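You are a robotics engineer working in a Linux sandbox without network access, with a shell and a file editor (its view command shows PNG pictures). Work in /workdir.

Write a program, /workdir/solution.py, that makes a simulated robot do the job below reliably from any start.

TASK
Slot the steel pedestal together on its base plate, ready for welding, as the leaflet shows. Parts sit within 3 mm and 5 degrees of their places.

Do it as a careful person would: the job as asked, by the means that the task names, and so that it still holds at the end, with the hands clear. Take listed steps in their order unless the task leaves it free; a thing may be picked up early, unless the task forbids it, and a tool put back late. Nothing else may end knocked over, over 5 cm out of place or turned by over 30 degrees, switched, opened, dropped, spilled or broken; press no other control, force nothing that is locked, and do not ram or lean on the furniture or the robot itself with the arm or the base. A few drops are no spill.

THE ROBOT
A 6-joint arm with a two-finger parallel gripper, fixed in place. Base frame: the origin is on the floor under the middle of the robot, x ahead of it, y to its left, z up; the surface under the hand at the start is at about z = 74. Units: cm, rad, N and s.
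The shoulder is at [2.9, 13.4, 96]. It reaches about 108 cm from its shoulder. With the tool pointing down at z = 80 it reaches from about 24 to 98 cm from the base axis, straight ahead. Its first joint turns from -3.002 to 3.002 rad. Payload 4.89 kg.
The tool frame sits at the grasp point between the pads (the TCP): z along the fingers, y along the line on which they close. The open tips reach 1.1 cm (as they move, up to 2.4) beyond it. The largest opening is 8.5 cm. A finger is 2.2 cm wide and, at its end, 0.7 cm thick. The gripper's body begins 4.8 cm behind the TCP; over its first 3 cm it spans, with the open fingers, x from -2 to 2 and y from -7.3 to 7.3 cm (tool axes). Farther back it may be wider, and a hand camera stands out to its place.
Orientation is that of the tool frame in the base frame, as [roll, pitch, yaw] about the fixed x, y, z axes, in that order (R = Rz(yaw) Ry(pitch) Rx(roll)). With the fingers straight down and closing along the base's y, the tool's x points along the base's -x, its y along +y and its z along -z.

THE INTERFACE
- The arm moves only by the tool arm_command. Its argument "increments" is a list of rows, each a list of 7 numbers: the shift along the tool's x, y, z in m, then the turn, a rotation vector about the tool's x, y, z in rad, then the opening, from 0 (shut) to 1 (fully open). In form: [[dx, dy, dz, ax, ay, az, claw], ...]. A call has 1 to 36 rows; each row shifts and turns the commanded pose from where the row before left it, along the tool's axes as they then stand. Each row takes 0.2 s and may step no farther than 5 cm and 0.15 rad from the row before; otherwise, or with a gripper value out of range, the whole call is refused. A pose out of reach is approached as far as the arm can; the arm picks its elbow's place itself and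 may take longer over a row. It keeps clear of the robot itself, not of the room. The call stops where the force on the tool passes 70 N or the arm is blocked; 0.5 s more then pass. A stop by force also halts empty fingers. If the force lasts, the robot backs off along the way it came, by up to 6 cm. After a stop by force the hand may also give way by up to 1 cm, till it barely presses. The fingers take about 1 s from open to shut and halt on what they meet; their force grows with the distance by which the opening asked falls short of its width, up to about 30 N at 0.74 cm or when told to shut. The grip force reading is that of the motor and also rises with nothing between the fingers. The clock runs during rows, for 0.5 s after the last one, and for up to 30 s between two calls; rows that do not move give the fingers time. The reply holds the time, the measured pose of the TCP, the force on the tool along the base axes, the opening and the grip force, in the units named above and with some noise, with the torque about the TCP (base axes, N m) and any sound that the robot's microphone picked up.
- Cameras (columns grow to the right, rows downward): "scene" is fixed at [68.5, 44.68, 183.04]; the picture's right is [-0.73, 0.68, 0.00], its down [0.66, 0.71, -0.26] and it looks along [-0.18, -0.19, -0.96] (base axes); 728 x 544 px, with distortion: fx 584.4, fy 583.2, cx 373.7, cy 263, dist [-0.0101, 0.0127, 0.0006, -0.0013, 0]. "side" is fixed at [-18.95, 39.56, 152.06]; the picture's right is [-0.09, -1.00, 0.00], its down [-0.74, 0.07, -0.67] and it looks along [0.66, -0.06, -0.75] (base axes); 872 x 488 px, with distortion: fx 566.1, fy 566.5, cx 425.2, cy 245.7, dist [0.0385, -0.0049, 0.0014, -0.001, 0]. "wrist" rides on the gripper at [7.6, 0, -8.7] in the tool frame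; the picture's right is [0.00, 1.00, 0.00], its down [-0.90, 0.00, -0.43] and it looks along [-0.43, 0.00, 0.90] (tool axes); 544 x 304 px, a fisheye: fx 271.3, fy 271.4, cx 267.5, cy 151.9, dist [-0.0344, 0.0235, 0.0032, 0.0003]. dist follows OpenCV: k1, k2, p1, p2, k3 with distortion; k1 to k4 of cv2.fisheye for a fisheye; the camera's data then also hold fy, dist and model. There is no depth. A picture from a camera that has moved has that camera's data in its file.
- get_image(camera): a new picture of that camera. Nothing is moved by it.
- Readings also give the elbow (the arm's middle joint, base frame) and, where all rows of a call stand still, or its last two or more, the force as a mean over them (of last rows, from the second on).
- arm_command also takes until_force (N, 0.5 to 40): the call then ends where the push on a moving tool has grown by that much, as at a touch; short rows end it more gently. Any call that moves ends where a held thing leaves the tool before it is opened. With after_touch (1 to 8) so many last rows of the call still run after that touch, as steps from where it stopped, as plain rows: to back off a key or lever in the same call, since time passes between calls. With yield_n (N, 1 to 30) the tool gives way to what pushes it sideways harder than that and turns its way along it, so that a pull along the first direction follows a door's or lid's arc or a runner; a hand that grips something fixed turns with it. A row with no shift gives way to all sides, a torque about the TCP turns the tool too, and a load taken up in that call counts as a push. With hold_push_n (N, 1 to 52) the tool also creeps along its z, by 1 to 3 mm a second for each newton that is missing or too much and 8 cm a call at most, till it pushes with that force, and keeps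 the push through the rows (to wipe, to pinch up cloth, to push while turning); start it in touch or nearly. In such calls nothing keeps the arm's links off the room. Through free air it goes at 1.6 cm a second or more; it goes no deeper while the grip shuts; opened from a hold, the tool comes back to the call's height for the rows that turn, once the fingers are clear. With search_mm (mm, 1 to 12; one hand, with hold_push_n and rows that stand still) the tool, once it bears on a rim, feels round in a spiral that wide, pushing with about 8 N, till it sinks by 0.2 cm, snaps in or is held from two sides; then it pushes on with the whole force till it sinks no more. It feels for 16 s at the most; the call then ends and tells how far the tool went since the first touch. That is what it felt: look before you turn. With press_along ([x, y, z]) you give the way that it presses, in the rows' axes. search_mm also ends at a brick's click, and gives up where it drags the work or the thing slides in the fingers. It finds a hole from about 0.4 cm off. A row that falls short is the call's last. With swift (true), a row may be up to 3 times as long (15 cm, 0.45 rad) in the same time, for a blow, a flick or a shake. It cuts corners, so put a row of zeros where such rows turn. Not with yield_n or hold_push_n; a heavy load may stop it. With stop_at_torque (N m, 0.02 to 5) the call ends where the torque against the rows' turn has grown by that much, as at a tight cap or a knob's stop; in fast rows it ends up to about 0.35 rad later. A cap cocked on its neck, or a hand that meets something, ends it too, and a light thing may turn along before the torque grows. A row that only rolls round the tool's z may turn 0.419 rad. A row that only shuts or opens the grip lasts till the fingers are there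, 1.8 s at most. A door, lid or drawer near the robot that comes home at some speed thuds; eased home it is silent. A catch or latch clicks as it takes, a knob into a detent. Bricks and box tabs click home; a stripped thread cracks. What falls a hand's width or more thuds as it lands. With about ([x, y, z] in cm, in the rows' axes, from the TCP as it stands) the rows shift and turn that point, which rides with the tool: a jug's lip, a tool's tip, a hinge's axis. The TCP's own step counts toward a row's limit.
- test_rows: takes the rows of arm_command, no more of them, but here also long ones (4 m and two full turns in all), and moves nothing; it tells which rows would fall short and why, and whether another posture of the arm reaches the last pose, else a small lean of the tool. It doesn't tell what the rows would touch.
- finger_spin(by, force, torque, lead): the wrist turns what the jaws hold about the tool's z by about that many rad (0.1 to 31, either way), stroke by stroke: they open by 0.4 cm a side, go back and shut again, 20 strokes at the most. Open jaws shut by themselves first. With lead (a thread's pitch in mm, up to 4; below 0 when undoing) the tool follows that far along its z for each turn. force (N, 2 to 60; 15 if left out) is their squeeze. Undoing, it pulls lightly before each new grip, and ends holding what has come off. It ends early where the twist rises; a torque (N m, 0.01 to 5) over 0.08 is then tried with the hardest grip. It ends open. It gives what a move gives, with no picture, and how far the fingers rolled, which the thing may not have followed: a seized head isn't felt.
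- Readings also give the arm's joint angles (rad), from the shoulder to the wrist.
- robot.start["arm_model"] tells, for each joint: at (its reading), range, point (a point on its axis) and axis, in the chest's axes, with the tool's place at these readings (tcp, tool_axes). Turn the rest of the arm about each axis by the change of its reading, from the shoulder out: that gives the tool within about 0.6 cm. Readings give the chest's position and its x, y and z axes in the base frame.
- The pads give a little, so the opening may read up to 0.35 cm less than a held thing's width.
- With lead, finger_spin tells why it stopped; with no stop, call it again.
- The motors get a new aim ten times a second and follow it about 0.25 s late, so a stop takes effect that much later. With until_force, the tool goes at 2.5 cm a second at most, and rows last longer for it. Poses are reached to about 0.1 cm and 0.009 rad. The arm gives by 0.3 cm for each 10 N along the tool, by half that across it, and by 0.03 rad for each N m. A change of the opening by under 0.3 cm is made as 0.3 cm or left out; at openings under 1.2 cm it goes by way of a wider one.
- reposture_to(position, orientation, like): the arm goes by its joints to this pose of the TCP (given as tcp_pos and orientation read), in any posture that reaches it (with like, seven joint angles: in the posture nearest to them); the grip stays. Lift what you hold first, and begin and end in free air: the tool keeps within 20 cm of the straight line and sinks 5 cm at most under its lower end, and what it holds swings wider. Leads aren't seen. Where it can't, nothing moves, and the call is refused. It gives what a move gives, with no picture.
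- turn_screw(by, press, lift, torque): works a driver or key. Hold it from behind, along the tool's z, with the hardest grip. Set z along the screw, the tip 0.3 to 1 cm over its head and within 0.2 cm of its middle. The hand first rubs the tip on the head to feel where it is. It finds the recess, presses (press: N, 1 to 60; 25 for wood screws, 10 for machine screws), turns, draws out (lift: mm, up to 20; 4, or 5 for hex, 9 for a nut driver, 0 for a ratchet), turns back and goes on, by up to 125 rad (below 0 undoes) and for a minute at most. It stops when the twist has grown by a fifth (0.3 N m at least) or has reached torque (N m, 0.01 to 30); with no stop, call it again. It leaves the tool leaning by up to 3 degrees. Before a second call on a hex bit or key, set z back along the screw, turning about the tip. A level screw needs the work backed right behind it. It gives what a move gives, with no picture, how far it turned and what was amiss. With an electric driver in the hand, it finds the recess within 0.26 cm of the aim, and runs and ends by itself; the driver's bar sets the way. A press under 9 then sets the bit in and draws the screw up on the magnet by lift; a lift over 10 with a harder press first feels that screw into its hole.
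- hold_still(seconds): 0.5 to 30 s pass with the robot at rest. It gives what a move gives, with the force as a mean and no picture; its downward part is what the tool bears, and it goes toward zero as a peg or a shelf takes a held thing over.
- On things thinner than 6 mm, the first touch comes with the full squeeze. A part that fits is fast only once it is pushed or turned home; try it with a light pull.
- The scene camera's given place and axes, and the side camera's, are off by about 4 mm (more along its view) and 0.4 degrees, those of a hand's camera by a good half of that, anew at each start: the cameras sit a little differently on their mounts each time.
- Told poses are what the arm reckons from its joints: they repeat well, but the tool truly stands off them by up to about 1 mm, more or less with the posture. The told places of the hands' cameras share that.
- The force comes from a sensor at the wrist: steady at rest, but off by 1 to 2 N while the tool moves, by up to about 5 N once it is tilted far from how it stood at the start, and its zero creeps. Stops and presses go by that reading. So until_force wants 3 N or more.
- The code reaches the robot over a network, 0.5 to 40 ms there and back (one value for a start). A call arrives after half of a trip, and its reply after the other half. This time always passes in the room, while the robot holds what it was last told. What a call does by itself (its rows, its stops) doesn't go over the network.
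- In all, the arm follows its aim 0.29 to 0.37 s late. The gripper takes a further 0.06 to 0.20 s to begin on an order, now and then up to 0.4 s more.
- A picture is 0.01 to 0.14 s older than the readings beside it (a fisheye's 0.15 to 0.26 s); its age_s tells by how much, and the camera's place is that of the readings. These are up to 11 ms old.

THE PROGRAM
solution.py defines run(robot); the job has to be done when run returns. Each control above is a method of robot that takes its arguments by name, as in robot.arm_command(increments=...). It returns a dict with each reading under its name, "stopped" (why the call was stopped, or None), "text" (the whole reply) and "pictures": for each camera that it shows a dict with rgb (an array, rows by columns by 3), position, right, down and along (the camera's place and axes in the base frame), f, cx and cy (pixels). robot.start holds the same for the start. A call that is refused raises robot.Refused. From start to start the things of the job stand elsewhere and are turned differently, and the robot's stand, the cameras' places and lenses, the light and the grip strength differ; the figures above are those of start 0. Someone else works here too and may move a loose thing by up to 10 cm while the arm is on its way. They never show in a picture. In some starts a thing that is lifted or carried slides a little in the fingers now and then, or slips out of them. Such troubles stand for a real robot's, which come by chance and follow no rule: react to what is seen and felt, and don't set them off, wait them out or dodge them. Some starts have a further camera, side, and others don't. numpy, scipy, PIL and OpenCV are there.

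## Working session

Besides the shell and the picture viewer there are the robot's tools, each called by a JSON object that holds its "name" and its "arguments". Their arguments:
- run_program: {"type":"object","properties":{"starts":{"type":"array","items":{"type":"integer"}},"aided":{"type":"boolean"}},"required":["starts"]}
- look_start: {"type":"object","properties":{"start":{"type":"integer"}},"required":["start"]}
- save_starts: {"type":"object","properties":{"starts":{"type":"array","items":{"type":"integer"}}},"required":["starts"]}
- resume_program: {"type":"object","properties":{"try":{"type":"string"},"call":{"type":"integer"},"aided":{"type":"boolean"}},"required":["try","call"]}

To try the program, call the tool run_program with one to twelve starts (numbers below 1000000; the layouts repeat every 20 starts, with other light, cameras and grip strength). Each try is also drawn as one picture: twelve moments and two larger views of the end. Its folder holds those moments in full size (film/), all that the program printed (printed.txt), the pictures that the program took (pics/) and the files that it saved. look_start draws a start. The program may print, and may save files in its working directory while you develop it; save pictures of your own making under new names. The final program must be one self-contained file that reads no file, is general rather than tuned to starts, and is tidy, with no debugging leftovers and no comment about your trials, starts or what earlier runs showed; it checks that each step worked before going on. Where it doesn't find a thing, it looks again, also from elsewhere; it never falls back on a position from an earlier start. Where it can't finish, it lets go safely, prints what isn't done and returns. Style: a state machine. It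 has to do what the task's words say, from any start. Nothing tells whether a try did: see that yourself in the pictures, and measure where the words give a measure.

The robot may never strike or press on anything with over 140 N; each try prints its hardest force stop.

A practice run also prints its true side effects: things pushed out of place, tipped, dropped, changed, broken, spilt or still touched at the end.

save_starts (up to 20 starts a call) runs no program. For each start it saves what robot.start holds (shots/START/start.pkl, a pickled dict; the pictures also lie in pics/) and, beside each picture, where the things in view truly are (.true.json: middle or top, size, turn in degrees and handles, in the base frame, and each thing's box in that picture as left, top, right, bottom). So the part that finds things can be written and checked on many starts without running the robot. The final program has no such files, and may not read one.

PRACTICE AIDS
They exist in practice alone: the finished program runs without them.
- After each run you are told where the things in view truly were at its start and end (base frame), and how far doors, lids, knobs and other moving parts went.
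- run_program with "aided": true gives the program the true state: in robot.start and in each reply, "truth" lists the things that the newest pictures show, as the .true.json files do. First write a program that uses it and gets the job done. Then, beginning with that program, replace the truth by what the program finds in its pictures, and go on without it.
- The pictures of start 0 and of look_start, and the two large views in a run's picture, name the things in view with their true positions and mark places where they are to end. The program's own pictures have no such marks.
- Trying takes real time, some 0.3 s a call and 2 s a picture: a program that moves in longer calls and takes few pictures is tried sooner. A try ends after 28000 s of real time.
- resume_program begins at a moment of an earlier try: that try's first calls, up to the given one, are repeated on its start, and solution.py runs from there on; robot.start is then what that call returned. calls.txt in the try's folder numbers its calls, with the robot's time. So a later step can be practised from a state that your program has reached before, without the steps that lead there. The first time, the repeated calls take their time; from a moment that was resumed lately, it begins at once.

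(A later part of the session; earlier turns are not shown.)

```bash
cd /workdir && cat src/p6_job.py; cat src/dev.py
```

```text
# ---------------------------------------------------------------- the job

PROBES = 24
LOW_LEVEL, PEDESTAL_LEVEL = 0.7, 6.2
STRETCHES = [(x, y, LOW_LEVEL) for x in (-42, -20, 2, 24, 46) for y in (-13, 5, 21)] + [(0, 0, PEDESTAL_LEVEL)]


@dataclass(eq=False)
class Lead:
    """A place to look at: for a part of one kind, or with no kind for whatever is missing."""
    promise: float
    place: np.ndarray
    kind: Kind = None
    heading: float = QUARTER


class Job:
    """The state machine: each state does one step, checks it and gives the next state."""

    def __init__(self, robot):
        self.arm = Arm(robot)
        self.world = Planner(self.arm)
        self.overview = [self.arm.picture(data) for data in robot.start["pictures"].values()]
        self.leads = []
        self.given_up = []
        self.part = self.plan = self.held = self.lead = None
        self.calibrated = False
        self.tries = Counter()

    def run(self):
        state = self.survey
        while state:
            try:
                state = state()
            except Trouble as trouble:
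                print("trouble:", trouble)
                state = self.recover
        for seat in self.world.empty:
            print(f"not done: a {seat.kind.name} is not in its place")

    def count(self, what):
        """How often this has been tried before."""
        self.tries[what] += 1
        return self.tries[what] - 1

    # ---- helpers

    def travel(self, goal, least=0.0):
        self.arm.move(*self.world.route(goal, least, self.part, self.held), still=2)

    def view(self, place, headings, distance):
        """Pictures of a place from those of these sides that the arm can get to."""
        self.arm.opening, pictures = FULL_OPENING, []
        for heading in headings:
            hand = self.world.viewpoint(place, heading, distance)
            if hand is not None:
                self.travel(hand)
                pictures.append(self.arm.look())
        return pictures

    def missing(self, kind):
        return sum(seat.kind is kind for seat in self.world.empty) > sum(part.kind is kind for part in self.world.loose)

    def begin_search(self, near):
        """Lists the stretches of the bench to look over, the nearest first and each from three sides."""
        self.leads = [lead for lead in self.leads if lead.kind]
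        self.leads += [Lead(promise - np.hypot(x - near[0], y - near[1]) / 1e4, np.array([x, y, z]), None, QUARTER + turn)
                       for x, y, z in STRETCHES for promise, turn in ((0.62, 0), (0.45, -0.8), (0.3, 0.8))]

    def lose(self, *places):
        """Forgets where the present part is; it is looked for at these places first."""
        self.world.loose.remove(self.part)
        self.begin_search(places[0])
        self.leads += [Lead(1.0, np.array([x, y, LOW_LEVEL]), self.part.kind) for x, y, _ in places]
        self.part = self.held = None

    def find(self, kind, place, but=None):
        """Looks closely at a place from three sides; gives the part of that kind that lies there, or None."""
        world = self.world
        pictures = self.view(place + (0, 0, kind.resting(UPRIGHT)[2, 3] / 3), QUARTER + np.array([-0.9, 0, 0.9]), 23)
        part = len(pictures) > 1 and identify(pictures, kind, place, world.known_above(place[2], but))
        if not part or any(norm(part.middle - other.middle) < 1 for other in world.loose + world.seated if other is not but):
            return None
        store = next((pose for pose in kind.stores if part.sits_at(pose)), None)
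        if store is not None:
            return Part(kind, store)
        part = part.levelled()
        gap = world.support(*part.middle[:2]) - part.bottom
        if abs(gap) < 0.3 and abs(part.pose[2, 2] - np.cos(part.rest)) < 1e-6:
            part = part.moved(z=gap)
        return measure(pictures, part, ON_THE_LEVEL)[0]

    def follow_base(self, picture):
        """Measures the base plate, which lies loose; tells whether it was seen."""
        world = self.world

        def fit(base):
            numbers, share = fit_edges(
                lambda numbers: [(picture, placed(base @ pose_of(*numbers), BASE_BORDER))],
                (0, 0, BASE_TOP, 0), (0.5, 0.5, 0, 0.05), dull_steel, (5, 3, 2, 1.5))
            return shifted(base @ pose_of(*numbers), z=-BASE_TOP), share

        base, share = fit(world.base)
        if share < 0.25:
            rim = placed(shifted(world.base, *-world.base[:3, 3]) @ pose_of(z=BASE_TOP), BASE_RIM)
            fits = [fit(shift @ shifted(world.base, *-world.base[:3, 3]))
                    for _, shift in match_outline(picture, not_bench, rim, world.base[:3, 3], 11, np.pi)]
            base, share = max(fits, key=lambda fit: fit[1], default=(base, 0))
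            if share < 0.5:
                return False
        seat = carried(inv(world.base), self.plan.goal.middle)
        if norm(carried(base, seat) - self.plan.goal.middle) > 0.08:
            world.move_base(base)
        return True

    def touch_down(self, hand, bottom):
        """Goes across to a pose and feels down from there; gives the height of the touch, or None."""
        arm = self.arm
        free = arm.force
        arm.move(at_height(arm.aim, hand[2, 3]), hand, step=0.8, still=1)
        if norm((arm.force - free)[:2]) < 3:
            arm.settle(hand)
        return arm.pose[2, 3] if arm.feel(at_height(arm.aim, bottom), 5, step=0.2) else None

    def feel_home(self, hand, depth, rim):
        """Tries the likeliest places round the hand's till the part sinks that far below the rim."""
        arm, bottom, top = self.arm, hand[2, 3] - 0.6, rim + 0.4
        span = np.linspace(-0.45, 0.45, 31)
        offsets = grid(span, span, 0).reshape(-1, 3)
        odds = prior = np.exp(-norm(offsets, axis=1) / 0.12)
        for _ in range(PROBES):
            height = self.touch_down(at_height(shifted(hand, *offsets[odds.argmax()]), top), bottom)
            if height is None:
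                break
            caught = rim - depth + 0.2 < height < rim - 0.08
            if caught and arm.feel(at_height(arm.aim, bottom), 14, step=0.2):
                height = arm.pose[2, 3]
            if height < rim - depth + 0.2:
                return True
            gaps = norm(offsets[:, :2] - (arm.pose - hand)[:2, 3], axis=1)
            odds = odds * np.interp(gaps, (0.04, 0.09, 0.17, 0.3), (0.05, 1, 1, 0.3) if caught else (0.03, 0.2, 1, 1))
            if height > rim + 0.25:
                odds, rim = prior, height
            top = max(rim + 0.4, height + depth + 0.3)
        return False

    # ---- states

    def survey(self):
        """Finds the fixture and the leaflet; looks from further places while it doesn't."""
        arm, attempt = self.arm, self.count("survey")
        if attempt > 4:
            return self.finish
        arm.move(at_height(arm.aim, HIGH))
        if attempt:
            bearing = (0.7, 0.0, 1.4, -0.7)[attempt - 1]
            lookout = pose_of(yaw=bearing) @ hand_at(45, 0, BENCH_HEIGHT + HIGH + 5, 0)
            arm.move(*arm.turning(arm.aim, inv(arm.frame) @ lookout, [0.33, 0.67, 1]), still=2)
            self.overview += [arm.look(camera) for camera in ("wrist", *arm.fixed_cameras)]
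        fixture, score = find_fixture([picture.posed(pose_of(z=-BENCH_HEIGHT) @ arm.frame @ picture.pose)
                                       for picture in self.overview])
        if score < 0.6:
            return self.survey
        self.rebase(inv(arm.frame) @ pose_of(z=BENCH_HEIGHT) @ fixture)
        arm.move(*arm.turning(arm.aim, hand_at(0, -8, HIGH, QUARTER, 0.2), [0.33, 0.67, 1]), still=2)
        self.overview += [arm.look(camera) for camera in ("wrist", *arm.fixed_cameras)]
        self.world.leaflet, score = find_leaflet(self.overview)
        return self.calibrate if score > 0.15 else self.survey

    def rebase(self, change):
        self.arm.rebase(change)
        self.overview = [picture.posed(inv(change) @ picture.pose) for picture in self.overview]
        if self.world.leaflet is not None:
            self.world.leaflet = inv(change) @ self.world.leaflet

    def calibrate(self):
        """Measures the base plate and how the wrist camera sits, from several sides and a touch."""
        arm, middle = self.arm, (0, 0, BASE_TOP)
        arm.mount, arm.opening = np.eye(4), FULL_OPENING
        pictures = []

        def take(heading, distance, aside=0.0):
            self.travel(shifted(looking_at(middle, np.radians(heading), distance), x=aside))
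            pictures.append(arm.look())

        def views(numbers, outline=BASE_OUTLINE):
            plate_edges = placed(pose_of(*numbers[:4]), outline)
            return [(picture.posed(picture.pose @ pose_of(*numbers[4:])), plate_edges) for picture in pictures]

        take(90, 28)
        spread = [3, 3, 0.3, 0.1] + [0] * 6
        numbers, _ = fit_edges(lambda numbers: views(numbers, BASE_RIM), [*middle] + [0] * 7, spread, not_bench, (24, 12, 6))
        numbers, share = fit_edges(views, numbers, spread, dull_steel, (5, 3, 2))
        if share < 0.5:
            return self.survey
        middle = (*numbers[:2], BASE_TOP)
        for side in ((0, 25), (0, 19), (90, 21, -13), (90, 21, 13), (170, 25), (170, 19), (90, 18)):
            take(*side)
        arm.find_bias()
        arm.grip(0)
        reach = finger_reach(0)
        tips_down = hand_at(*middle[:2], BASE_TOP + reach, QUARTER)
        arm.move(shifted(tips_down, z=1.5))
        if not arm.feel(shifted(tips_down, z=-1.5), 4, step=0.1):
            return self.survey
        numbers[2] = arm.pose[2, 3] - reach
        arm.move(shifted(arm.aim, z=3))
        spread = [3, 3, 0, 0.1, 1, 1, 1, 0.02, 0.02, 0.02]
        numbers, share = fit_edges(views, numbers, spread, dull_steel, (8, 5, 3, 2, 1.5))
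        if share < 0.6:
            return self.survey
        arm.mount = pose_of(*numbers[4:])
        self.rebase(pose_of(*numbers[:4]) @ pose_of(z=-BASE_TOP))
        self.calibrated = True
        self.begin_search(RACKS[1])
        return self.choose

    def choose(self):
        """Looks for what is missing; then takes the next part in the leaflet's order."""
        world = self.world
        kinds = [seat.kind for seat in world.empty if seat.kind not in self.given_up]
        if not kinds:
            return self.finish
        wanted = [kind for kind in kinds if self.missing(kind)]
        self.leads = [lead for lead in self.leads if lead.kind in wanted or wanted and not lead.kind]
        if self.leads:
            self.lead = max(self.leads, key=lambda lead: lead.promise)
            self.leads.remove(self.lead)
            return self.examine if self.lead.kind else self.scan
        kind = kinds[0]
        if self.count(kind) < 8 + 4 * len(kind.seats):
            for self.part in [part for part in world.loose if part.kind is kind]:
                self.plan = world.plan(self.part)
                if self.plan:
                    return self.approach
        self.given_up.append(kind)
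        return self.choose if ORDER.index(kind) > ORDER.index(TOP_PLATE) else self.finish

    def scan(self):
        """Looks over a stretch of the bench and notes what resembles a missing part."""
        place = self.lead.place
        for picture, kind in product(self.view(place, [self.lead.heading], 29), filter(self.missing, ORDER)):
            noted = []
            for score, part in sightings(picture, kind, place, 13, self.world.known_above(place[2])):
                spot = np.array([*part.middle[:2], place[2]])
                if score > 0.4 and len(noted) < 4 and all(norm(spot - lead.place) > 2.5 for lead in noted):
                    noted.append(Lead(score, spot, kind))
            self.leads += noted
        return self.choose

    def examine(self):
        """Follows up a lead."""
        kind, place = self.lead.kind, self.lead.place
        self.leads = [lead for lead in self.leads if lead.kind is not kind or norm(lead.place - place) > 1.2]
        part = self.find(kind, place)
        if part and any(part.sits_at(seat.pose) for seat in self.world.empty if seat.kind is kind):
            seat = next(seat for seat in self.world.empty if seat.kind is kind and part.sits_at(seat.pose))
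            self.world.empty.remove(seat)
            self.world.seated.append(seat)
        elif part:
            self.world.loose.insert(0, part)
        return self.choose

    def approach(self):
        """Comes to the part and measures it afresh, since it may have been moved."""
        arm, part, grip = self.arm, self.part, self.plan.grip
        arm.opening = SCOOP_OPENING if self.plan.scoop else grip.opening
        hand = scoop_poses(part, grip)[0] if self.plan.scoop else part.pose @ grip.hand
        self.travel(hand @ pose_of(z=-APPROACH), TRAVEL)
        found, share = measure([arm.look()], part, ON_THE_LEVEL)
        shift = carried(inv(part.pose), found.middle) - part.kind.centre
        edge_on = part.rest == UPRIGHT and part.kind not in (TOP_PLATE, *RINGS)
        if share < 0.35 or (abs(shift[1]) > 0.25 if edge_on else norm(shift) > 0.4):
            self.lose(part.middle)
            return self.choose
        if not edge_on and part.rest == UPRIGHT:
            part.pose = found.pose
        return self.scoop if self.plan.scoop else self.grasp

    def scoop(self):
        """Pinches a flat plate's overhanging top edge and swings the plate upright."""
        arm, part, grip = self.arm, self.part, self.plan.grip
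        under, lifted = scoop_poses(part, grip)
        arm.move(under @ pose_of(z=-2), step=0.8, still=1)
        arm.settle(under @ pose_of(z=-2), height=0.05)
        arm.feel(under, 5, step=0.3)
        if norm((arm.pose - under)[:3, 3]) > 0.5:
            raise Trouble("the finger did not get under the plate")
        arm.grip(0)
        arm.move(shifted(lifted, z=0.2), step=0.3, still=1)
        self.close(grip)
        held = inv(lifted) @ raised(part, SCOOP_SLOPE)
        swing = [shifted(raised(part, angle) @ inv(held), z=0.6) for angle in np.linspace(SCOOP_SLOPE, QUARTER, 12)]
        arm.move(*swing, still=1)
        if not arm.feel(shifted(arm.aim, z=-2), 4, step=0.15):
            raise Trouble("the plate did not come to stand")
        part.pose = raised(part, QUARTER)
        arm.grip(grip.width + RELEASE_GAP)
        return self.grasp

    def close(self, grip):
        self.arm.grip(0)
        if abs(self.arm.width - grip.width) > 0.3:
            raise Trouble("the grip missed")

    def grasp(self):
        """Goes in along the fingers, closes them and lifts the part clear."""
        arm, grip = self.arm, self.plan.grip
        hand = self.part.pose @ grip.hand
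        start = hand @ pose_of(z=(inv(hand) @ arm.pose)[2, 3] + 0.3)
        arm.move(start, still=1)
        arm.settle(start)
        growth = finger_reach(grip.width) - finger_reach(arm.opening)
        if grip.shallow:
            arm.move(hand @ pose_of(z=-0.8), step=0.6)
        touched = arm.feel(hand @ pose_of(z=(growth + 0.3) * grip.shallow), 5, step=0.1 if grip.shallow else 0.5)
        if (inv(hand) @ arm.pose)[2, 3] < -0.5:
            raise Trouble("the fingers met something")
        if touched or grip.shallow:
            clear = arm.pose @ pose_of(z=-growth - 0.07)
            arm.move(clear, still=1)
            arm.settle(clear, height=0.05)
        self.close(grip)
        x, _, z = (inv(arm.pose) @ hand)[:3, 3]
        self.held = pose_of(x, 0, z) @ inv(grip.hand)
        arm.move(shifted(arm.aim, z=2), step=0.5)
        return self.carry

    def carry(self):
        """Takes the part to just over its goal."""
        arm, world, goal = self.arm, self.world, self.plan.goal
        if goal not in world.empty:
            self.travel(shifted(goal.pose @ inv(self.held), z=3.2))
            return self.set_down
        entry = 5.1 if goal.kind is END_PLATE else goal.kind.depth
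        self.travel(shifted(goal.pose @ inv(self.held), z=entry + 3.2))
        before, picture = goal.middle, arm.look()
        if not self.follow_base(picture):
            self.travel(hand_at(0, -4, 28, QUARTER))
            if not self.follow_base(arm.look()) or self.count("base") > 3:
                return self.finish
            return self.carry
        if norm(goal.middle - before) > 1:
            return self.carry
        if goal.kind is TOP_PLATE:
            found, share = measure([picture], Part(TOP_PLATE, arm.pose @ self.held), (0.3, 0.3, 0.3, 0.01, 0.05, 0.05))
            if share > 0.6:
                self.held = inv(arm.pose) @ found.pose
        return self.insert

    def insert(self):
        """Touches down beside the opening, which shows how the part has slid, and then feels it home."""
        arm, seat = self.arm, self.plan.goal
        hand, hover, depth = seat.pose @ inv(self.held), arm.aim[2, 3], seat.kind.depth
        outward, across = (seat.pose - self.world.base)[:3, 3] * (1, 1, 0), seat.pose[:3, 1]
        aside = outward / norm(outward) if seat.kind in RINGS else across * np.copysign(1, across @ outward)
        rim = self.touch_down(at_height(shifted(hand, *0.6 * aside), hover), hand[2, 3] + depth - 0.6)
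        if rim is not None and self.feel_home(hand, depth, rim):
            return self.release
        arm.move(at_height(arm.aim, hover + 2), step=0.8)
        return self.put_aside

    def put_aside(self):
        """Finds a place to put the held part down, so that it can be gripped anew."""
        part = Part(self.part.kind, self.arm.pose @ self.held)
        self.plan = self.world.pair(part, [(0, self.plan.grip)], self.world.spots(self.part, part.rest), self.part)
        return self.carry if self.plan else self.finish

    def set_down(self):
        self.arm.feel(shifted(self.plan.goal.pose @ inv(self.held), z=-0.8), 4, step=0.15)
        return self.release

    def release(self):
        arm, world, goal = self.arm, self.world, self.plan.goal
        arm.grip(self.plan.grip.width + RELEASE_GAP)
        if goal in world.empty:
            world.loose.remove(self.part)
            world.empty.remove(goal)
            world.seated.append(goal)
            self.part = self.held = None
        else:
            self.lose(goal.middle)
        arm.move(arm.aim @ pose_of(z=-4), step=1.0)
        return self.inspect if goal in world.seated else self.choose

    def inspect(self):
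        """Checks that the part has stayed in its seat."""
        arm, world, seat = self.arm, self.world, self.plan.goal
        arm.move(shifted(arm.aim, z=4), still=2)
        found, share = measure([arm.look()], seat, ON_THE_LEVEL)
        if share < 0.35 or not found.sits_at(seat.pose):
            found = self.find(seat.kind, np.array([*seat.middle[:2], seat.bottom]), seat)
            if found and not found.sits_at(seat.pose):
                world.seated.remove(seat)
                world.empty.append(seat)
                world.empty.sort(key=lambda seat: ORDER.index(seat.kind))
                world.loose.insert(0, found)
        return self.choose

    def recover(self):
        """Gets clear after a trouble. A part that is still held goes on; any other is looked for anew."""
        arm = self.arm
        if self.count("recover") > 25:
            return self.finish
        if self.held is not None and abs(arm.width - self.plan.grip.width) < 0.3:
            arm.move(shifted(arm.aim, z=6), step=1.0)
            return self.carry if self.count(self.part) < 2 else self.put_aside
        if self.part in self.world.loose:
            self.lose(arm.pose[:3, 3], self.part.middle)
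        arm.grip(min(FULL_OPENING, max(arm.width + RELEASE_GAP, arm.opening)))
        arm.send([arm.aim @ pose_of(z=-4)], 1.0)
        arm.aim = arm.pose
        return self.choose if self.calibrated else self.survey

    def finish(self):
        """Puts down what is still held and takes the hand clear."""
        arm = self.arm
        if self.held is not None:
            arm.send([at_height(arm.aim, 2.5)], 0.3, until_force=4)
            arm.grip(min(FULL_OPENING, arm.width + RELEASE_GAP))
        arm.send([at_height(arm.aim, max(arm.aim[2, 3], 22))], 2.0)
        return None


def run(robot):
    Job(robot).run()


# ======== development hooks (not part of the program)
import time as _time, io as _io
_buf = _io.StringIO(); _print = print
def print(*a): _print(*a, file=_buf)
_J = {}
def _r(a, n=2): return np.round(np.array(a, float), n).tolist()
def _ypr(P): return _r(np.degrees(Rotation.from_matrix(P[:3, :3]).as_euler("xyz"))[::-1], 1)
def _desc(p): return p and f"{p.kind.name} {_r(p.middle)} ypr {_ypr(p.pose)}"
def _hand(P): return f"{_r(P[:3, 3], 1)} lean {np.degrees(np.arccos(np.clip(-P[2, 2], -1, 1))):.0f} twist {np.degrees(_J['job'].arm.twist(P)):.0f}"
def _wrap(name, show, cls=None):
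    f = getattr(cls, name) if cls else globals()[name]
    def g(*a, **k):
        r = f(*a, **k); s = show(r, a)
        if s is not None: print("    ", name, s)
        return r
    if cls: setattr(cls, name, g)
    else: globals()[name] = g
_wrap("fit_edges", lambda r, a: (_r(r[0], 3), round(float(r[1]), 2)) if _J["state"] in ("calibrate", "approach", "carry", "inspect") else None)
_wrap("find_fixture", lambda r, a: (_r(r[0][:3, 3]), _ypr(r[0]), round(float(r[1]), 2)))
_wrap("find_leaflet", lambda r, a: (_r(r[0][:3, 3]), _ypr(r[0]), round(float(r[1]), 2)))
_wrap("sightings", lambda r, a: (a[1].name, [(round(float(s), 2), _r(p.middle[:2], 0), round(p.rest, 1)) for s, p in r[:5]]) if _J["state"] == "scan" else None)
_wrap("find", lambda r, a: (a[1].name, _r(a[2], 1), _desc(r), r and _true(r)), Job)
_wrap("plan", lambda r, a: (_desc(a[1]), r and ("scoop" if r.scoop else "", "pick", _hand(a[1].pose @ r.grip.hand), "w", r.grip.width, "tips", _r(r.grip.tips[:3, 3]), "to", _desc(r.goal), _hand(r.goal.pose @ r.grip.hand))), Planner)
_wrap("move_base", lambda r, a: (_r(a[1][:2, 3]), _ypr(a[1])[0]), Planner)
_wrap("find_bias", lambda r, a: _r(a[0].bias, 3), Arm)
def _true(part):
    J = _J["job"]; T = _J.get("truth")
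    c = [(carried(inv(J.arm.frame), t["centre"]), t) for t in T or [] if part.kind.name in t["name"]]
    if not c: return ""
    q, t = min(c, key=lambda c: norm(c[0] - part.middle))
    return f"TRUE-exp {_r(q - part.middle)} at {_r(q)} yaw {t['yaw']} tilt {t['tilt']}"
class _Spy:
    def __init__(s, r): s._r = r; s.n = 0; s.log = []; s.touches = 0; s.snaps = []
    def __getattr__(s, k):
        v = getattr(s._r, k)
        if k in ("start", "Refused") or not callable(v): return v
        def f(**kw):
            s.touches += kw.get("until_force") == 5
            o = _J["inject"](s, v, kw) if k == "arm_command" and "inject" in _J else v(**kw)
            s.n += 1; J = _J.get("job")
            if k == "test_rows":
                if o.get("would fall short"): print("     test_rows:", str(o["would fall short"])[:200])
            elif k == "get_image" and J:
                A = J.arm; p = J.part or (J.plan and J.plan.goal if _J["state"] == "inspect" else None); _J["truth"] = o.get("truth")
                s.log.append(dict(n=s.n, cam=kw["camera"], frame=A.frame.copy(), mount=A.mount.copy(), tcp=A.pose, held=None if J.held is None else J.held.copy(), state=_J.get("state"),
                                  kind=p and p.kind.name, part=p and p.pose.copy(), truth=o.get("truth"), width=A.width, leaflet=J.world.leaflet))
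                msg = _true(Part(p.kind, A.pose @ J.held) if J.held is not None else p) if p else ""
                print(f"   [{s.n}] pic {kw['camera']} tcp {_r(A.pose[:3, 3])} {msg}")
            elif J and (o.get("stopped") or "until_force" in kw or norm(o["contact_force"][:2]) > 5 or _J["state"] in ("scoop", "release")):
                P = inv(J.arm.frame) @ pose_of(*(o["tcp_pos"] + J.arm.bias), *o["orientation"][::-1])
                print(f"   [{s.n}] t={o['clock']} {kw.get('until_force', '')} at {_r(P[:3, 3])} F {o['contact_force']} M {o['moment']} w {o['width']} | {str(o['stopped']).split(';')[0].replace('stopped in row','r').replace('the force on the tool changed by as much as was asked','F')}")
            return o
        return f
def _state(name):
    f = getattr(Job, name)
    def g(self):
        _J["state"] = name
        if name == "choose": self.arm.robot.snaps.append(_snap(self))
        else: print(f"== {name} {self.part.kind.name if self.part else ''} call {self.arm.robot.n} t={self.arm.reading.get('clock')} w={self.arm.width}" + (f" lead {self.lead.promise:.2f} {_r(self.lead.place, 1)}" if name in ("scan", "examine") else ""))
        return f(self)
    setattr(Job, name, g)
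for _n in "survey calibrate choose scan examine approach scoop grasp carry insert put_aside set_down release inspect recover finish".split():
    if hasattr(Job, _n): _state(_n)
_fh = Job.feel_home
def _pr(s, hand, depth, rim):
    n = s.arm.robot.touches; r = _fh(s, hand, depth, rim)
    print("     PROBE", s.part.kind.name, r, "off", _r((s.arm.pose - hand)[:3, 3]), "touches", s.arm.robot.touches - n, "slide", round(rim - depth - hand[2, 3], 2)); return r
Job.feel_home = _pr
def _snap(J):
    A, W = J.arm, J.world; pl = lambda ps: [(ORDER.index(p.kind), p.pose.tolist()) for p in ps]
    return dict(n=A.robot.n, frame=A.frame.tolist(), mount=A.mount.tolist(), bias=A.bias.tolist(), leaflet=W.leaflet.tolist(), base=W.base.tolist(), loose=pl(W.loose), empty=pl(W.empty), seated=pl(W.seated), opening=float(A.opening),
                leads=[(float(l.promise), l.place.tolist(), l.kind and ORDER.index(l.kind), float(l.heading)) for l in J.leads])
def _restore(J, S):
    A, W = J.arm, J.world; pl = lambda ps: [Part(ORDER[k], np.array(p)) for k, p in ps]
    A.frame, A.mount, A.bias, W.leaflet, W.base = (np.array(S[k]) for k in ("frame", "mount", "bias", "leaflet", "base"))
    W.loose, W.empty, W.seated = pl(S["loose"]), pl(S["empty"]), pl(S["seated"]); A.aim = A.pose; A.opening = S["opening"]
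    J.leads = [Lead(p, np.array(q), None if k is None else ORDER[k], h) for p, q, k, h in S["leads"]]
    J.calibrated = True; J.survey = J.choose; A.robot.n = S["n"]
def run(robot):
    import pickle, traceback
    spy = _Spy(robot); job = _J["job"] = Job(spy); t = _time.time(); _J["state"] = ""
    try:
        if "resume" in _J: _restore(job, _J["resume"])
        if "setup" in _J: _J["setup"](job)
        job.run()
    except Exception: print("CRASH", traceback.format_exc())
    print("END real", round(_time.time() - t), "s; calls", spy.n, "pics", len(spy.log), "left", [s.kind.name for s in job.world.empty])
    pickle.dump(spy.log, open("log.pkl", "wb")); pickle.dump(spy.snaps, open("snaps.pkl", "wb"))
    open("full.txt", "w").write(_buf.getvalue())
    _print("\n".join(l[:130] for l in _buf.getvalue().split("\n") if l.startswith(("trouble", "END", "not done", "CRASH", "Trace", "  File", "NOTE")) or "Error" in l)[-500:])
```

```bash
cd /workdir && ls runs | tail -20 && python3 sm.py 016_start0 016_start5 016_start14 | cut -c1-220
```

```text
011_start108
011_start109
011_start110
011_start111
012_start14
012_start7
013_start1
013_start108
013_start11
013_start12
013_start2
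013_start4
014_start2
015_start2
016_start0
016_start14
016_start18
016_start3
016_start5
016_start9
##### 016_start0  | scans 10 exam 25 base [] maxF 5.3 left ['long web', 'long web', 'cross rib', 'cross rib', 'cro
  87 NOTE injected drop of long web at row 9/14
  111   found long web [-9.65, 5.12, 1.2] [-179.6, -0.0, 90.0] err [0.12, 0.04, 0.01] tilt 90
  112   NO PLAN
  113   plan  lean 0 w 0.4 to [0.0, 2.0, 3.3] roll 0.0
  120 NOTE injected drop of long web at row 2/13
  128   found long web [-24.43, 3.28, 1.6] [1.2, 0.0, 90.0] err [0.06, 0.03, 0.01] tilt 90
  129   plan  lean 0 w 5 to [-37.3, 4.0, 1.6] roll 90.0
  145   found long web [-37.27, 4.05, 1.6] [-89.7, -0.0, 90.0] err [0.03, -0.04, 0.01] tilt 90
  146   plan scoop lean 90 w 0.4 to [0.0, -2.0, 3.3] roll 0.0
  149 trouble: stopped in row 11: the arm was blocked; the commanded pose is now the measured on
  156   found long web [-37.28, 4.06, 1.6] [-89.7, 0.0, 90.0] err [0.03, -0.04, 0.01] tilt 90
  157   plan scoop lean 90 w 0.4 to [0.0, -2.0, 3.3] roll 0.0
  160 trouble: stopped in row 10: the arm was blocked (hand on something outside); the commanded
  167   found long web [-37.28, 4.07, 1.6] [-89.7, -0.0, 90.0] err [0.04, -0.06, 0.01] tilt 90
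  168   plan scoop lean 90 w 0.4 to [0.0, -2.0, 3.3] roll 0.0
  171 trouble: stopped in row 10: the arm was blocked; the commanded pose is now the measured on
  178   found long web [-37.28, 4.05, 1.6] [-89.7, -0.0, 90.0] err [0.04, -0.03, 0.01] tilt 90
  179   plan scoop lean 90 w 0.4 to [0.0, -2.0, 3.3] roll 0.0
  182 trouble: stopped in row 10: the arm was blocked (hand on something outside); the commanded
  189   found long web [-37.28, 4.05, 1.6] [-89.7, -0.0, 90.0] err [0.03, -0.04, 0.01] tilt 90
  190   plan scoop lean 90 w 0.4 to [0.0, -2.0, 3.3] roll 0.0
  193 trouble: stopped in row 10: the arm was blocked (hand on something outside); the commanded
  200   found long web [-37.28, 4.05, 1.6] [-89.7, -0.0, 90.0] err [0.03, -0.04, 0.01] tilt 90
  201   plan scoop lean 90 w 0.4 to [0.0, -2.0, 3.3] roll 0.0
  204 trouble: stopped in row 10: the arm was blocked; the commanded pose is now the measured on
  211   found long web [-37.28, 4.05, 1.6] [-89.8, -0.0, 90.0] err [0.04, -0.03, 0.01] tilt 90
  212   plan scoop lean 90 w 0.4 to [0.0, -2.0, 3.3] roll 0.0
  215 trouble: stopped in row 10: the arm was blocked; the commanded pose is now the measured on
  227   found long web [-37.29, 4.04, 1.6] [-89.7, -0.0, 90.0] err [0.04, -0.02, 0.01] tilt 90
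  228   plan scoop lean 90 w 0.4 to [0.0, -2.0, 3.3] roll 0.0
  231 trouble: stopped in row 11: the arm was blocked (hand on something outside); the commanded
  238   found long web [-37.3, 4.05, 1.6] [-89.8, 0.0, 90.0] err [0.05, -0.03, 0.01] tilt 90
  239   plan scoop lean 90 w 0.4 to [0.0, -2.0, 3.3] roll 0.0
  242 trouble: stopped in row 11: the arm was blocked (hand on something outside); the commanded
  249   found long web [-37.29, 4.06, 1.6] [-89.7, -0.0, 90.0] err [0.04, -0.04, 0.01] tilt 90
  250   plan scoop lean 90 w 0.4 to [0.0, -2.0, 3.3] roll 0.0
  253 trouble: stopped in row 10: the arm was blocked; the commanded pose is now the measured on
  260   found long web [-37.29, 4.05, 1.6] [-89.8, -0.0, 90.0] err [0.04, -0.03, 0.01] tilt 90
  261   plan scoop lean 90 w 0.4 to [0.0, -2.0, 3.3] roll 0.0
  264 trouble: stopped in row 11: the arm was blocked (hand on something outside); the commanded
  271   found long web [-37.29, 4.06, 1.6] [-89.7, -0.0, 90.0] err [0.04, -0.04, 0.01] tilt 90
  272   plan scoop lean 90 w 0.4 to [0.0, -2.0, 3.3] roll 0.0
  275 trouble: stopped in row 10: the arm was blocked (hand on something outside); the commanded
  282   found long web [-37.28, 4.05, 1.6] [-89.8, -0.0, 90.0] err [0.03, -0.04, 0.01] tilt 90
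  283   plan scoop lean 90 w 0.4 to [0.0, -2.0, 3.3] roll 0.0
  286 trouble: stopped in row 10: the arm was blocked (hand on something outside); the commanded
  293   found long web [-37.3, 4.06, 1.6] [-89.7, -0.0, 90.0] err [0.05, -0.05, 0.01] tilt 90
##### 016_start5 w1 | scans 4 exam 25 base [] maxF 4.7 left ['long web', 'cross rib', 'cross rib', 'cross rib', 'en
  88 NOTE injected drop of long web at row 5/15
  109   found long web [-22.85, -1.06, 1.6] [8.2, 0.0, 90.0] err [-0.07, 0.1, -0.04] tilt 90
  110   plan  lean 0 w 5 to [-37.3, 4.0, 1.6] roll 90.0
  126   found long web [-37.25, 4.0, 1.6] [-89.9, -0.0, 90.0] err [-0.01, 0.08, -0.04] tilt 90
  127   plan scoop lean 90 w 0.4 to [0.0, -2.0, 3.3] roll 0.0
  130 trouble: stopped in row 11: the arm was blocked; the commanded pose is now the measured on
  137   found long web [-37.26, 4.01, 1.6] [-89.9, -0.0, 90.0] err [0.0, 0.08, -0.04] tilt 90
  138   plan scoop lean 90 w 0.4 to [0.0, -2.0, 3.3] roll 0.0
  141 trouble: stopped in row 10: the arm was blocked; the commanded pose is now the measured on
  148   found long web [-37.26, 4.02, 1.6] [-90.0, -0.0, 90.0] err [-0.0, 0.07, -0.04] tilt 90
  149   plan scoop lean 90 w 0.4 to [0.0, -2.0, 3.3] roll 0.0
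  152 trouble: stopped in row 10: the arm was blocked (hand on something outside); the commanded
  159   found long web [-37.26, 4.0, 1.6] [-90.0, -0.0, 90.0] err [0.01, 0.09, -0.04] tilt 90
  160   plan scoop lean 90 w 0.4 to [0.0, -2.0, 3.3] roll 0.0
  163 trouble: stopped in row 10: the arm was blocked; the commanded pose is now the measured on
  170   found long web [-37.28, 3.99, 1.6] [-90.0, -0.0, 90.0] err [0.02, 0.1, -0.04] tilt 90
  171   plan scoop lean 90 w 0.4 to [0.0, -2.0, 3.3] roll 0.0
  174 trouble: stopped in row 10: the arm was blocked; the commanded pose is now the measured on
  181   found long web [-37.26, 3.99, 1.6] [-90.0, -0.0, 90.0] err [0.0, 0.1, -0.04] tilt 90
  182   plan scoop lean 90 w 0.4 to [0.0, -2.0, 3.3] roll 0.0
  185 trouble: stopped in row 10: the arm was blocked; the commanded pose is now the measured on
  197   found long web [-37.27, 4.0, 1.6] [-90.0, 0.0, 90.0] err [0.01, 0.09, -0.04] tilt 90
  198   plan scoop lean 90 w 0.4 to [0.0, -2.0, 3.3] roll 0.0
  201 trouble: stopped in row 11: the arm was blocked (hand on something outside); the commanded
  208   found long web [-37.25, 4.0, 1.6] [-89.9, -0.0, 90.0] err [-0.01, 0.09, -0.04] tilt 90
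  209   plan scoop lean 90 w 0.4 to [0.0, -2.0, 3.3] roll 0.0
  212 trouble: stopped in row 10: the arm was blocked (hand on something outside); the commanded
  219   found long web [-37.27, 4.01, 1.6] [-90.0, -0.0, 90.0] err [0.01, 0.08, -0.04] tilt 90
  220   plan scoop lean 90 w 0.4 to [0.0, -2.0, 3.3] roll 0.0
  223 trouble: stopped in row 10: the arm was blocked; the commanded pose is now the measured on
  235   found long web [-37.26, 4.0, 1.6] [-90.0, -0.0, 90.0] err [-0.0, 0.09, -0.04] tilt 90
  236   plan scoop lean 90 w 0.4 to [0.0, -2.0, 3.3] roll 0.0
  239 trouble: stopped in row 11: the arm was blocked (hand on something outside); the commanded
  246   found long web [-37.26, 4.01, 1.6] [-89.9, -0.0, 90.0] err [-0.0, 0.07, -0.04] tilt 90
  247   plan scoop lean 90 w 0.4 to [0.0, -2.0, 3.3] roll 0.0
  250 trouble: stopped in row 11: the arm was blocked (hand on something outside); the commanded
  257   found long web [-37.27, 4.01, 1.6] [-90.0, -0.0, 90.0] err [0.01, 0.08, -0.04] tilt 90
  258   plan scoop lean 90 w 0.4 to [0.0, -2.0, 3.3] roll 0.0
  261 trouble: stopped in row 10: the arm was blocked; the commanded pose is now the measured on
  268   found long web [-37.27, 4.02, 1.6] [-90.0, -0.0, 90.0] err [0.01, 0.07, -0.04] tilt 90
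  269   plan scoop lean 90 w 0.4 to [0.0, -2.0, 3.3] roll 0.0
  272 trouble: stopped in row 10: the arm was blocked; the commanded pose is now the measured on
  279   found long web [-37.26, 4.0, 1.6] [-89.9, -0.0, 90.0] err [0.0, 0.09, -0.04] tilt 90
##### 016_start14 w13(sl2.88)[0.51,0.44] | scans 5 exam 21 base [] maxF 5.4 left ['long web', 'cross rib', 'cross rib', 'cross rib', 'en
  77 NOTE injected drop of long web at row 5/14
  127 NOTE injected drop of long web at row 8/15
  135   found long web [-12.87, -2.82, 1.47] [-5.4, 0.0, 90.0] err [0.04, 0.02, -0.08] tilt 90
  136   plan  lean 0 w 5 to [-28.0, 4.5, 1.6] roll 90.0
  152   found long web [-27.93, 4.46, 1.6] [-0.5, 0.0, 90.0] err [0.03, 0.01, -0.01] tilt 90
  153   plan  lean 0 w 5 to [0.0, -14.0, 0.2] roll 90.0
  169   found long web [0.02, -13.99, 0.2] [-0.2, -0.0, 90.0] err [0.09, 0.1, -0.01] tilt 90
  170   plan  lean 0 w 5 to [-28.0, 4.5, 1.6] roll 90.0
  186   found long web [-28.04, 4.49, 1.6] [-0.1, 0.0, 90.0] err [0.07, 0.05, -0.01] tilt 90
  187   plan  lean 0 w 5 to [0.0, -14.0, 0.2] roll 90.0
  203   found long web [-0.07, -14.0, 0.2] [-0.1, -0.0, 90.0] err [0.05, 0.11, -0.01] tilt 90
  204   plan  lean 0 w 5 to [-28.0, 4.5, 1.6] roll 90.0
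  220   found long web [-27.92, 4.5, 1.6] [-0.0, 0.0, 90.0] err [0.09, 0.04, -0.01] tilt 90
  221   plan  lean 0 w 5 to [0.0, -14.0, 0.2] roll 90.0
  237   found long web [0.02, -14.0, 0.2] [-0.1, -0.0, 90.0] err [0.03, 0.04, -0.01] tilt 90
  238   plan  lean 0 w 5 to [-28.0, 4.5, 1.6] roll 90.0
  254   found long web [-28.06, 4.37, 1.6] [-0.1, 0.0, 90.0] err [0.02, 0.1, -0.01] tilt 90
  255   plan  lean 0 w 5 to [0.0, -14.0, 0.2] roll 90.0
  271   found long web [-0.04, -13.99, 0.2] [-0.2, -0.0, 90.0] err [0.01, 0.1, -0.01] tilt 90
  272   plan  lean 0 w 5 to [-28.0, 4.5, 1.6] roll 90.0
  288   found long web [-28.16, 4.38, 1.6] [0.1, 0.0, 90.0] err [0.05, 0.02, -0.01] tilt 90
  289   plan  lean 0 w 5 to [0.0, -14.0, 0.2] roll 90.0
  305   found long web [0.1, -13.93, 0.2] [0.1, 0.0, 90.0] err [0.02, 0.04, -0.01] tilt 90
  306   plan  lean 0 w 5 to [-28.0, 4.5, 1.6] roll 90.0
  322   found long web [-28.01, 4.45, 1.6] [0.1, 0.0, 90.0] err [0.05, 0.09, -0.01] tilt 90
  323   plan  lean 0 w 5 to [0.0, -14.0, 0.2] roll 90.0
  339   found long web [0.03, -14.03, 0.2] [-0.1, 0.0, 90.0] err [0.02, 0.06, -0.01] tilt 90
  340   plan  lean 0 w 5 to [-28.0, 4.5, 1.6] roll 90.0
  356   found long web [-28.02, 4.42, 1.6] [-0.2, -0.0, 90.0] err [0.12, 0.06, -0.01] tilt 90
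  357   plan  lean 0 w 5 to [0.0, -14.0, 0.2] roll 90.0
  373   found long web [0.08, -13.88, 0.2] [-0.1, -0.0, 90.0] err [0.04, 0.13, -0.01] tilt 90
```

```bash
cd /workdir && cat lg.py pl.py t6.py ed.py; ls runs/016_start0 runs/016_start0/film
```

```text
import pickle,json,glob,sys,os
exec(''.join(open(f).read() for f in sorted(glob.glob('/workdir/src/p[1-9]_*.py'))))
np.set_printoptions(precision=3,suppress=True,linewidth=170)
def rawpic(path):
    d=json.load(open(path[:-4]+'.json')); d['rgb']=cv2.imread(path)[:,:,::-1]; return Picture(d)
def runlog(name):
    d=f'/workdir/runs/{name}'; L=pickle.load(open(d+'/log.pkl','rb'))
    files=sorted(f for f in glob.glob(d+'/pics/*.png') if not os.path.basename(f).startswith('000'))
    assert len(files)==len(L),(len(files),len(L))
    for e,f in zip(L,files): e['file']=f
    return L
def pic(e):
    p=rawpic(e['file']); return p.posed(inv(e['frame'])@p.pose@(e['mount'] if e['cam']=='wrist' else np.eye(4)))
def dots(p,P,col=(255,0,0),im=None,r=1,s=1,g=.75):
    if im is None: im=cv2.resize((255*(p.rgb/255)**g).astype('u1'),None,fx=s,fy=s,interpolation=cv2.INTER_CUBIC)
    for q in p.project(P):
        cv2.circle(im,tuple(int((x+.5)*s) for x in np.clip(q,-1e4,1e4)),r,col,-1)
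    return im
def sheet(ims,cols,out,scale=1):
    ims=[cv2.resize(i,None,fx=scale,fy=scale,interpolation=cv2.INTER_AREA if scale<1 else cv2.INTER_CUBIC) for i in ims]
    H=max(i.shape[0] for i in ims);W=max(i.shape[1] for i in ims)
    ims=[np.pad(i,((0,H-i.shape[0]),(0,W-i.shape[1]),(0,0))) for i in ims]
    while len(ims)%cols: ims.append(ims[0]*0)
    cv2.imwrite(out,np.vstack([np.hstack(ims[i:i+cols]) for i in range(0,len(ims),cols)])[:,:,::-1])
def label(im,t): cv2.putText(im,str(t),(3,14),0,.5,(255,255,0),1); return im
def ypr(P): return np.degrees(Rotation.from_matrix(P[:3,:3]).as_euler('xyz'))[::-1]
exec(open('lg.py').read())
import time
class FakeRobot:
    start=dict(tcp_pos=[50,24,97],orientation=[3.141,0,-3.141],width=8.5,pictures={})
    Refused=ValueError
    def test_rows(self,increments): return {}
def world(name):
    L=pickle.load(open(f'runs/{name}/log.pkl','rb')); e=L[-1]
    arm=Arm(FakeRobot()); arm.frame=e['frame']; arm.aim=hand_at(0,-5,20,QUARTER); W=Planner(arm); W.leaflet=e['leaflet']; return W
def hd(W,P): return f"{P[:3,3].round(1)} h{np.degrees(np.arctan2(-P[0,1],P[1,1])):.0f} lean{np.degrees(np.arccos(np.clip(-P[2,2],-1,1))):.0f} tw{np.degrees(W.arm.twist(P)):.0f}"
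def show(W,part,plan):
    if not plan: return 'NO PLAN'
    return f"{'SCOOP ' if plan.scoop else ''}tips{plan.grip.tips[:3,3].round(2)} w{plan.grip.width} pick {hd(W,part.pose@plan.grip.hand)} -> {plan.goal.middle.round(1)} {hd(W,plan.goal.pose@plan.grip.hand)}"
def seat(W,part,plan): W.loose.remove(part); W.empty.remove(plan.goal); W.seated.append(plan.goal)
if __name__=='__main__':
  for name in sys.argv[1:]:
    W=world(name)
    W.loose+=[Part(k,pose_of(x,y,z)@k.resting(0)) for k,x,y,z in ((BUSH,2,-10,0),(BUSH,50,12,0),(BOSS,39,-3.5,.5),(BOSS,25,-18,0),(BOSS,46,3,0),(BOSS,33,22,0))]
    while W.empty:
        part=next(p for p in W.loose if p.kind is W.empty[0].kind); t=time.time(); plan=W.plan(part); t1=time.time()
        print(part.kind.name,show(W,part,plan),round(t1-t,2),end=' ')
        W.arm.aim=shifted(part.pose@plan.grip.hand,z=2); W.arm.opening=0
        R=W.route(shifted(plan.goal.pose@plan.grip.hand,z=(5.1 if part.kind in(RIB,END_PLATE) else part.kind.depth)+3.2),0,part,inv(plan.grip.hand))
        print('rows',len(R),'zmax',R[:,2,3].max().round(1),'y',R[:,1,3].min().round(),R[:,1,3].max().round(),round(time.time()-t1,2))
        seat(W,part,plan)
exec(open('pl.py').read().split("if __name__")[0])
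from multiprocessing import Pool
def layout(s):
    st=pickle.load(open(f'shots/{s}/start.pkl','rb'))
    T=json.load(open(glob.glob(f'shots/{s}/pics/*scene.true.json')[0])); T=T if isinstance(T,list) else T['things']
    cache=f'v/lay{s}.pkl'
    if not os.path.exists(cache):
        P=[Picture(d) for d in st['pictures'].values()]; P=[p.posed(pose_of(z=-74)@p.pose) for p in P]
        F,_=find_fixture(P); P=[p.posed(inv(F)@p.pose) for p in P]; Lf,sc=find_leaflet(P); pickle.dump((pose_of(z=74)@F,Lf,sc),open(cache,'wb'))
    F,Lf,sc=pickle.load(open(cache,'rb'))
    arm=Arm(FakeRobot()); arm.frame=F; arm.aim=hand_at(0,-5,20,QUARTER); W=Planner(arm); W.leaflet=Lf
    for t in T:
        k=BOSS if 'boss' in t['name'] else BUSH if 'bush' in t['name'] else None
        if k: c=carried(inv(F),t['centre']); W.loose.append(Part(k,pose_of(*c[:2],0 if c[2]<1.5 else .5)@k.resting(0)))
    return W
def margin(W,R,part=None,held=None):
    sp=hand_spheres(W.arm.opening)
    return f"n{len(R)} z{R[:,2,3].max():.0f} leaf{clearance(R,sp,leaflet_boxes(W.leaflet)).min():.1f} ext{np.hypot(*W.arm.posture(R)[:2]).max():.1f}"
def one(s):
    W=layout(s); out=[]
    while W.empty:
        part=next(p for p in W.loose if p.kind is W.empty[0].kind); plan=W.plan(part); t=time.time()
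        line=f"{s} {part.kind.name} "+show(W,part,plan)
        if not plan or plan.goal not in W.empty: out.append(line+' !!!'); break
        try:
            W.arm.opening=plan.grip.opening; R=W.route(part.pose@plan.grip.hand@pose_of(z=-4.5),TRAVEL); line+=' | '+margin(W,R)
            W.arm.aim=shifted(part.pose@plan.grip.hand,z=2); W.arm.opening=0
            R=W.route(shifted(plan.goal.pose@plan.grip.hand,z=(5.1 if part.kind in(RIB,END_PLATE) else part.kind.depth)+3.2),0,part,inv(plan.grip.hand)); line+=' | '+margin(W,R)+f' {time.time()-t:.1f}s'
        except Trouble as x: line+=' TROUBLE'
        W.arm.aim=shifted(plan.goal.pose@plan.grip.hand,z=8)
        if s==0 or 'TROUBLE' in line or part.kind in RINGS and (' lean0 ' not in line or 'z2' in line or 'z3' in line or 'leaf0' in line or 'leaf-' in line or 'ext79' in line or 'ext8' in line or '-1.35' not in line): out.append(line)
        seat(W,part,plan)
    return '\n'.join(out)
if __name__=='__main__':
    for o in Pool(2).imap(one,range(20)):
        if o: print(o)
def sub(f,a,b):
    f='/workdir/src/'+f; s=open(f).read(); assert s.count(a)==1,(f,a,s.count(a)); open(f,'w').write(s.replace(a,b))
def between(f,a,b,new):
    g='/workdir/src/'+f; s=open(g).read(); i=s.index(a); j=s.index(b,i) if b else len(s); open(g,'w').write(s[:i]+new+s[j:])
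runs/016_start0:
calls.txt
film
film.png
full.txt
log.pkl
pics
printed.txt
snaps.pkl
solution.py

runs/016_start0/film:
00_0s.png
01_24s.png
02_51s.png
03_77s.png
04_102s.png
05_135s.png
06_176s.png
07_227s.png
08_285s.png
09_352s.png
10_435s.png
11_529s.png
```

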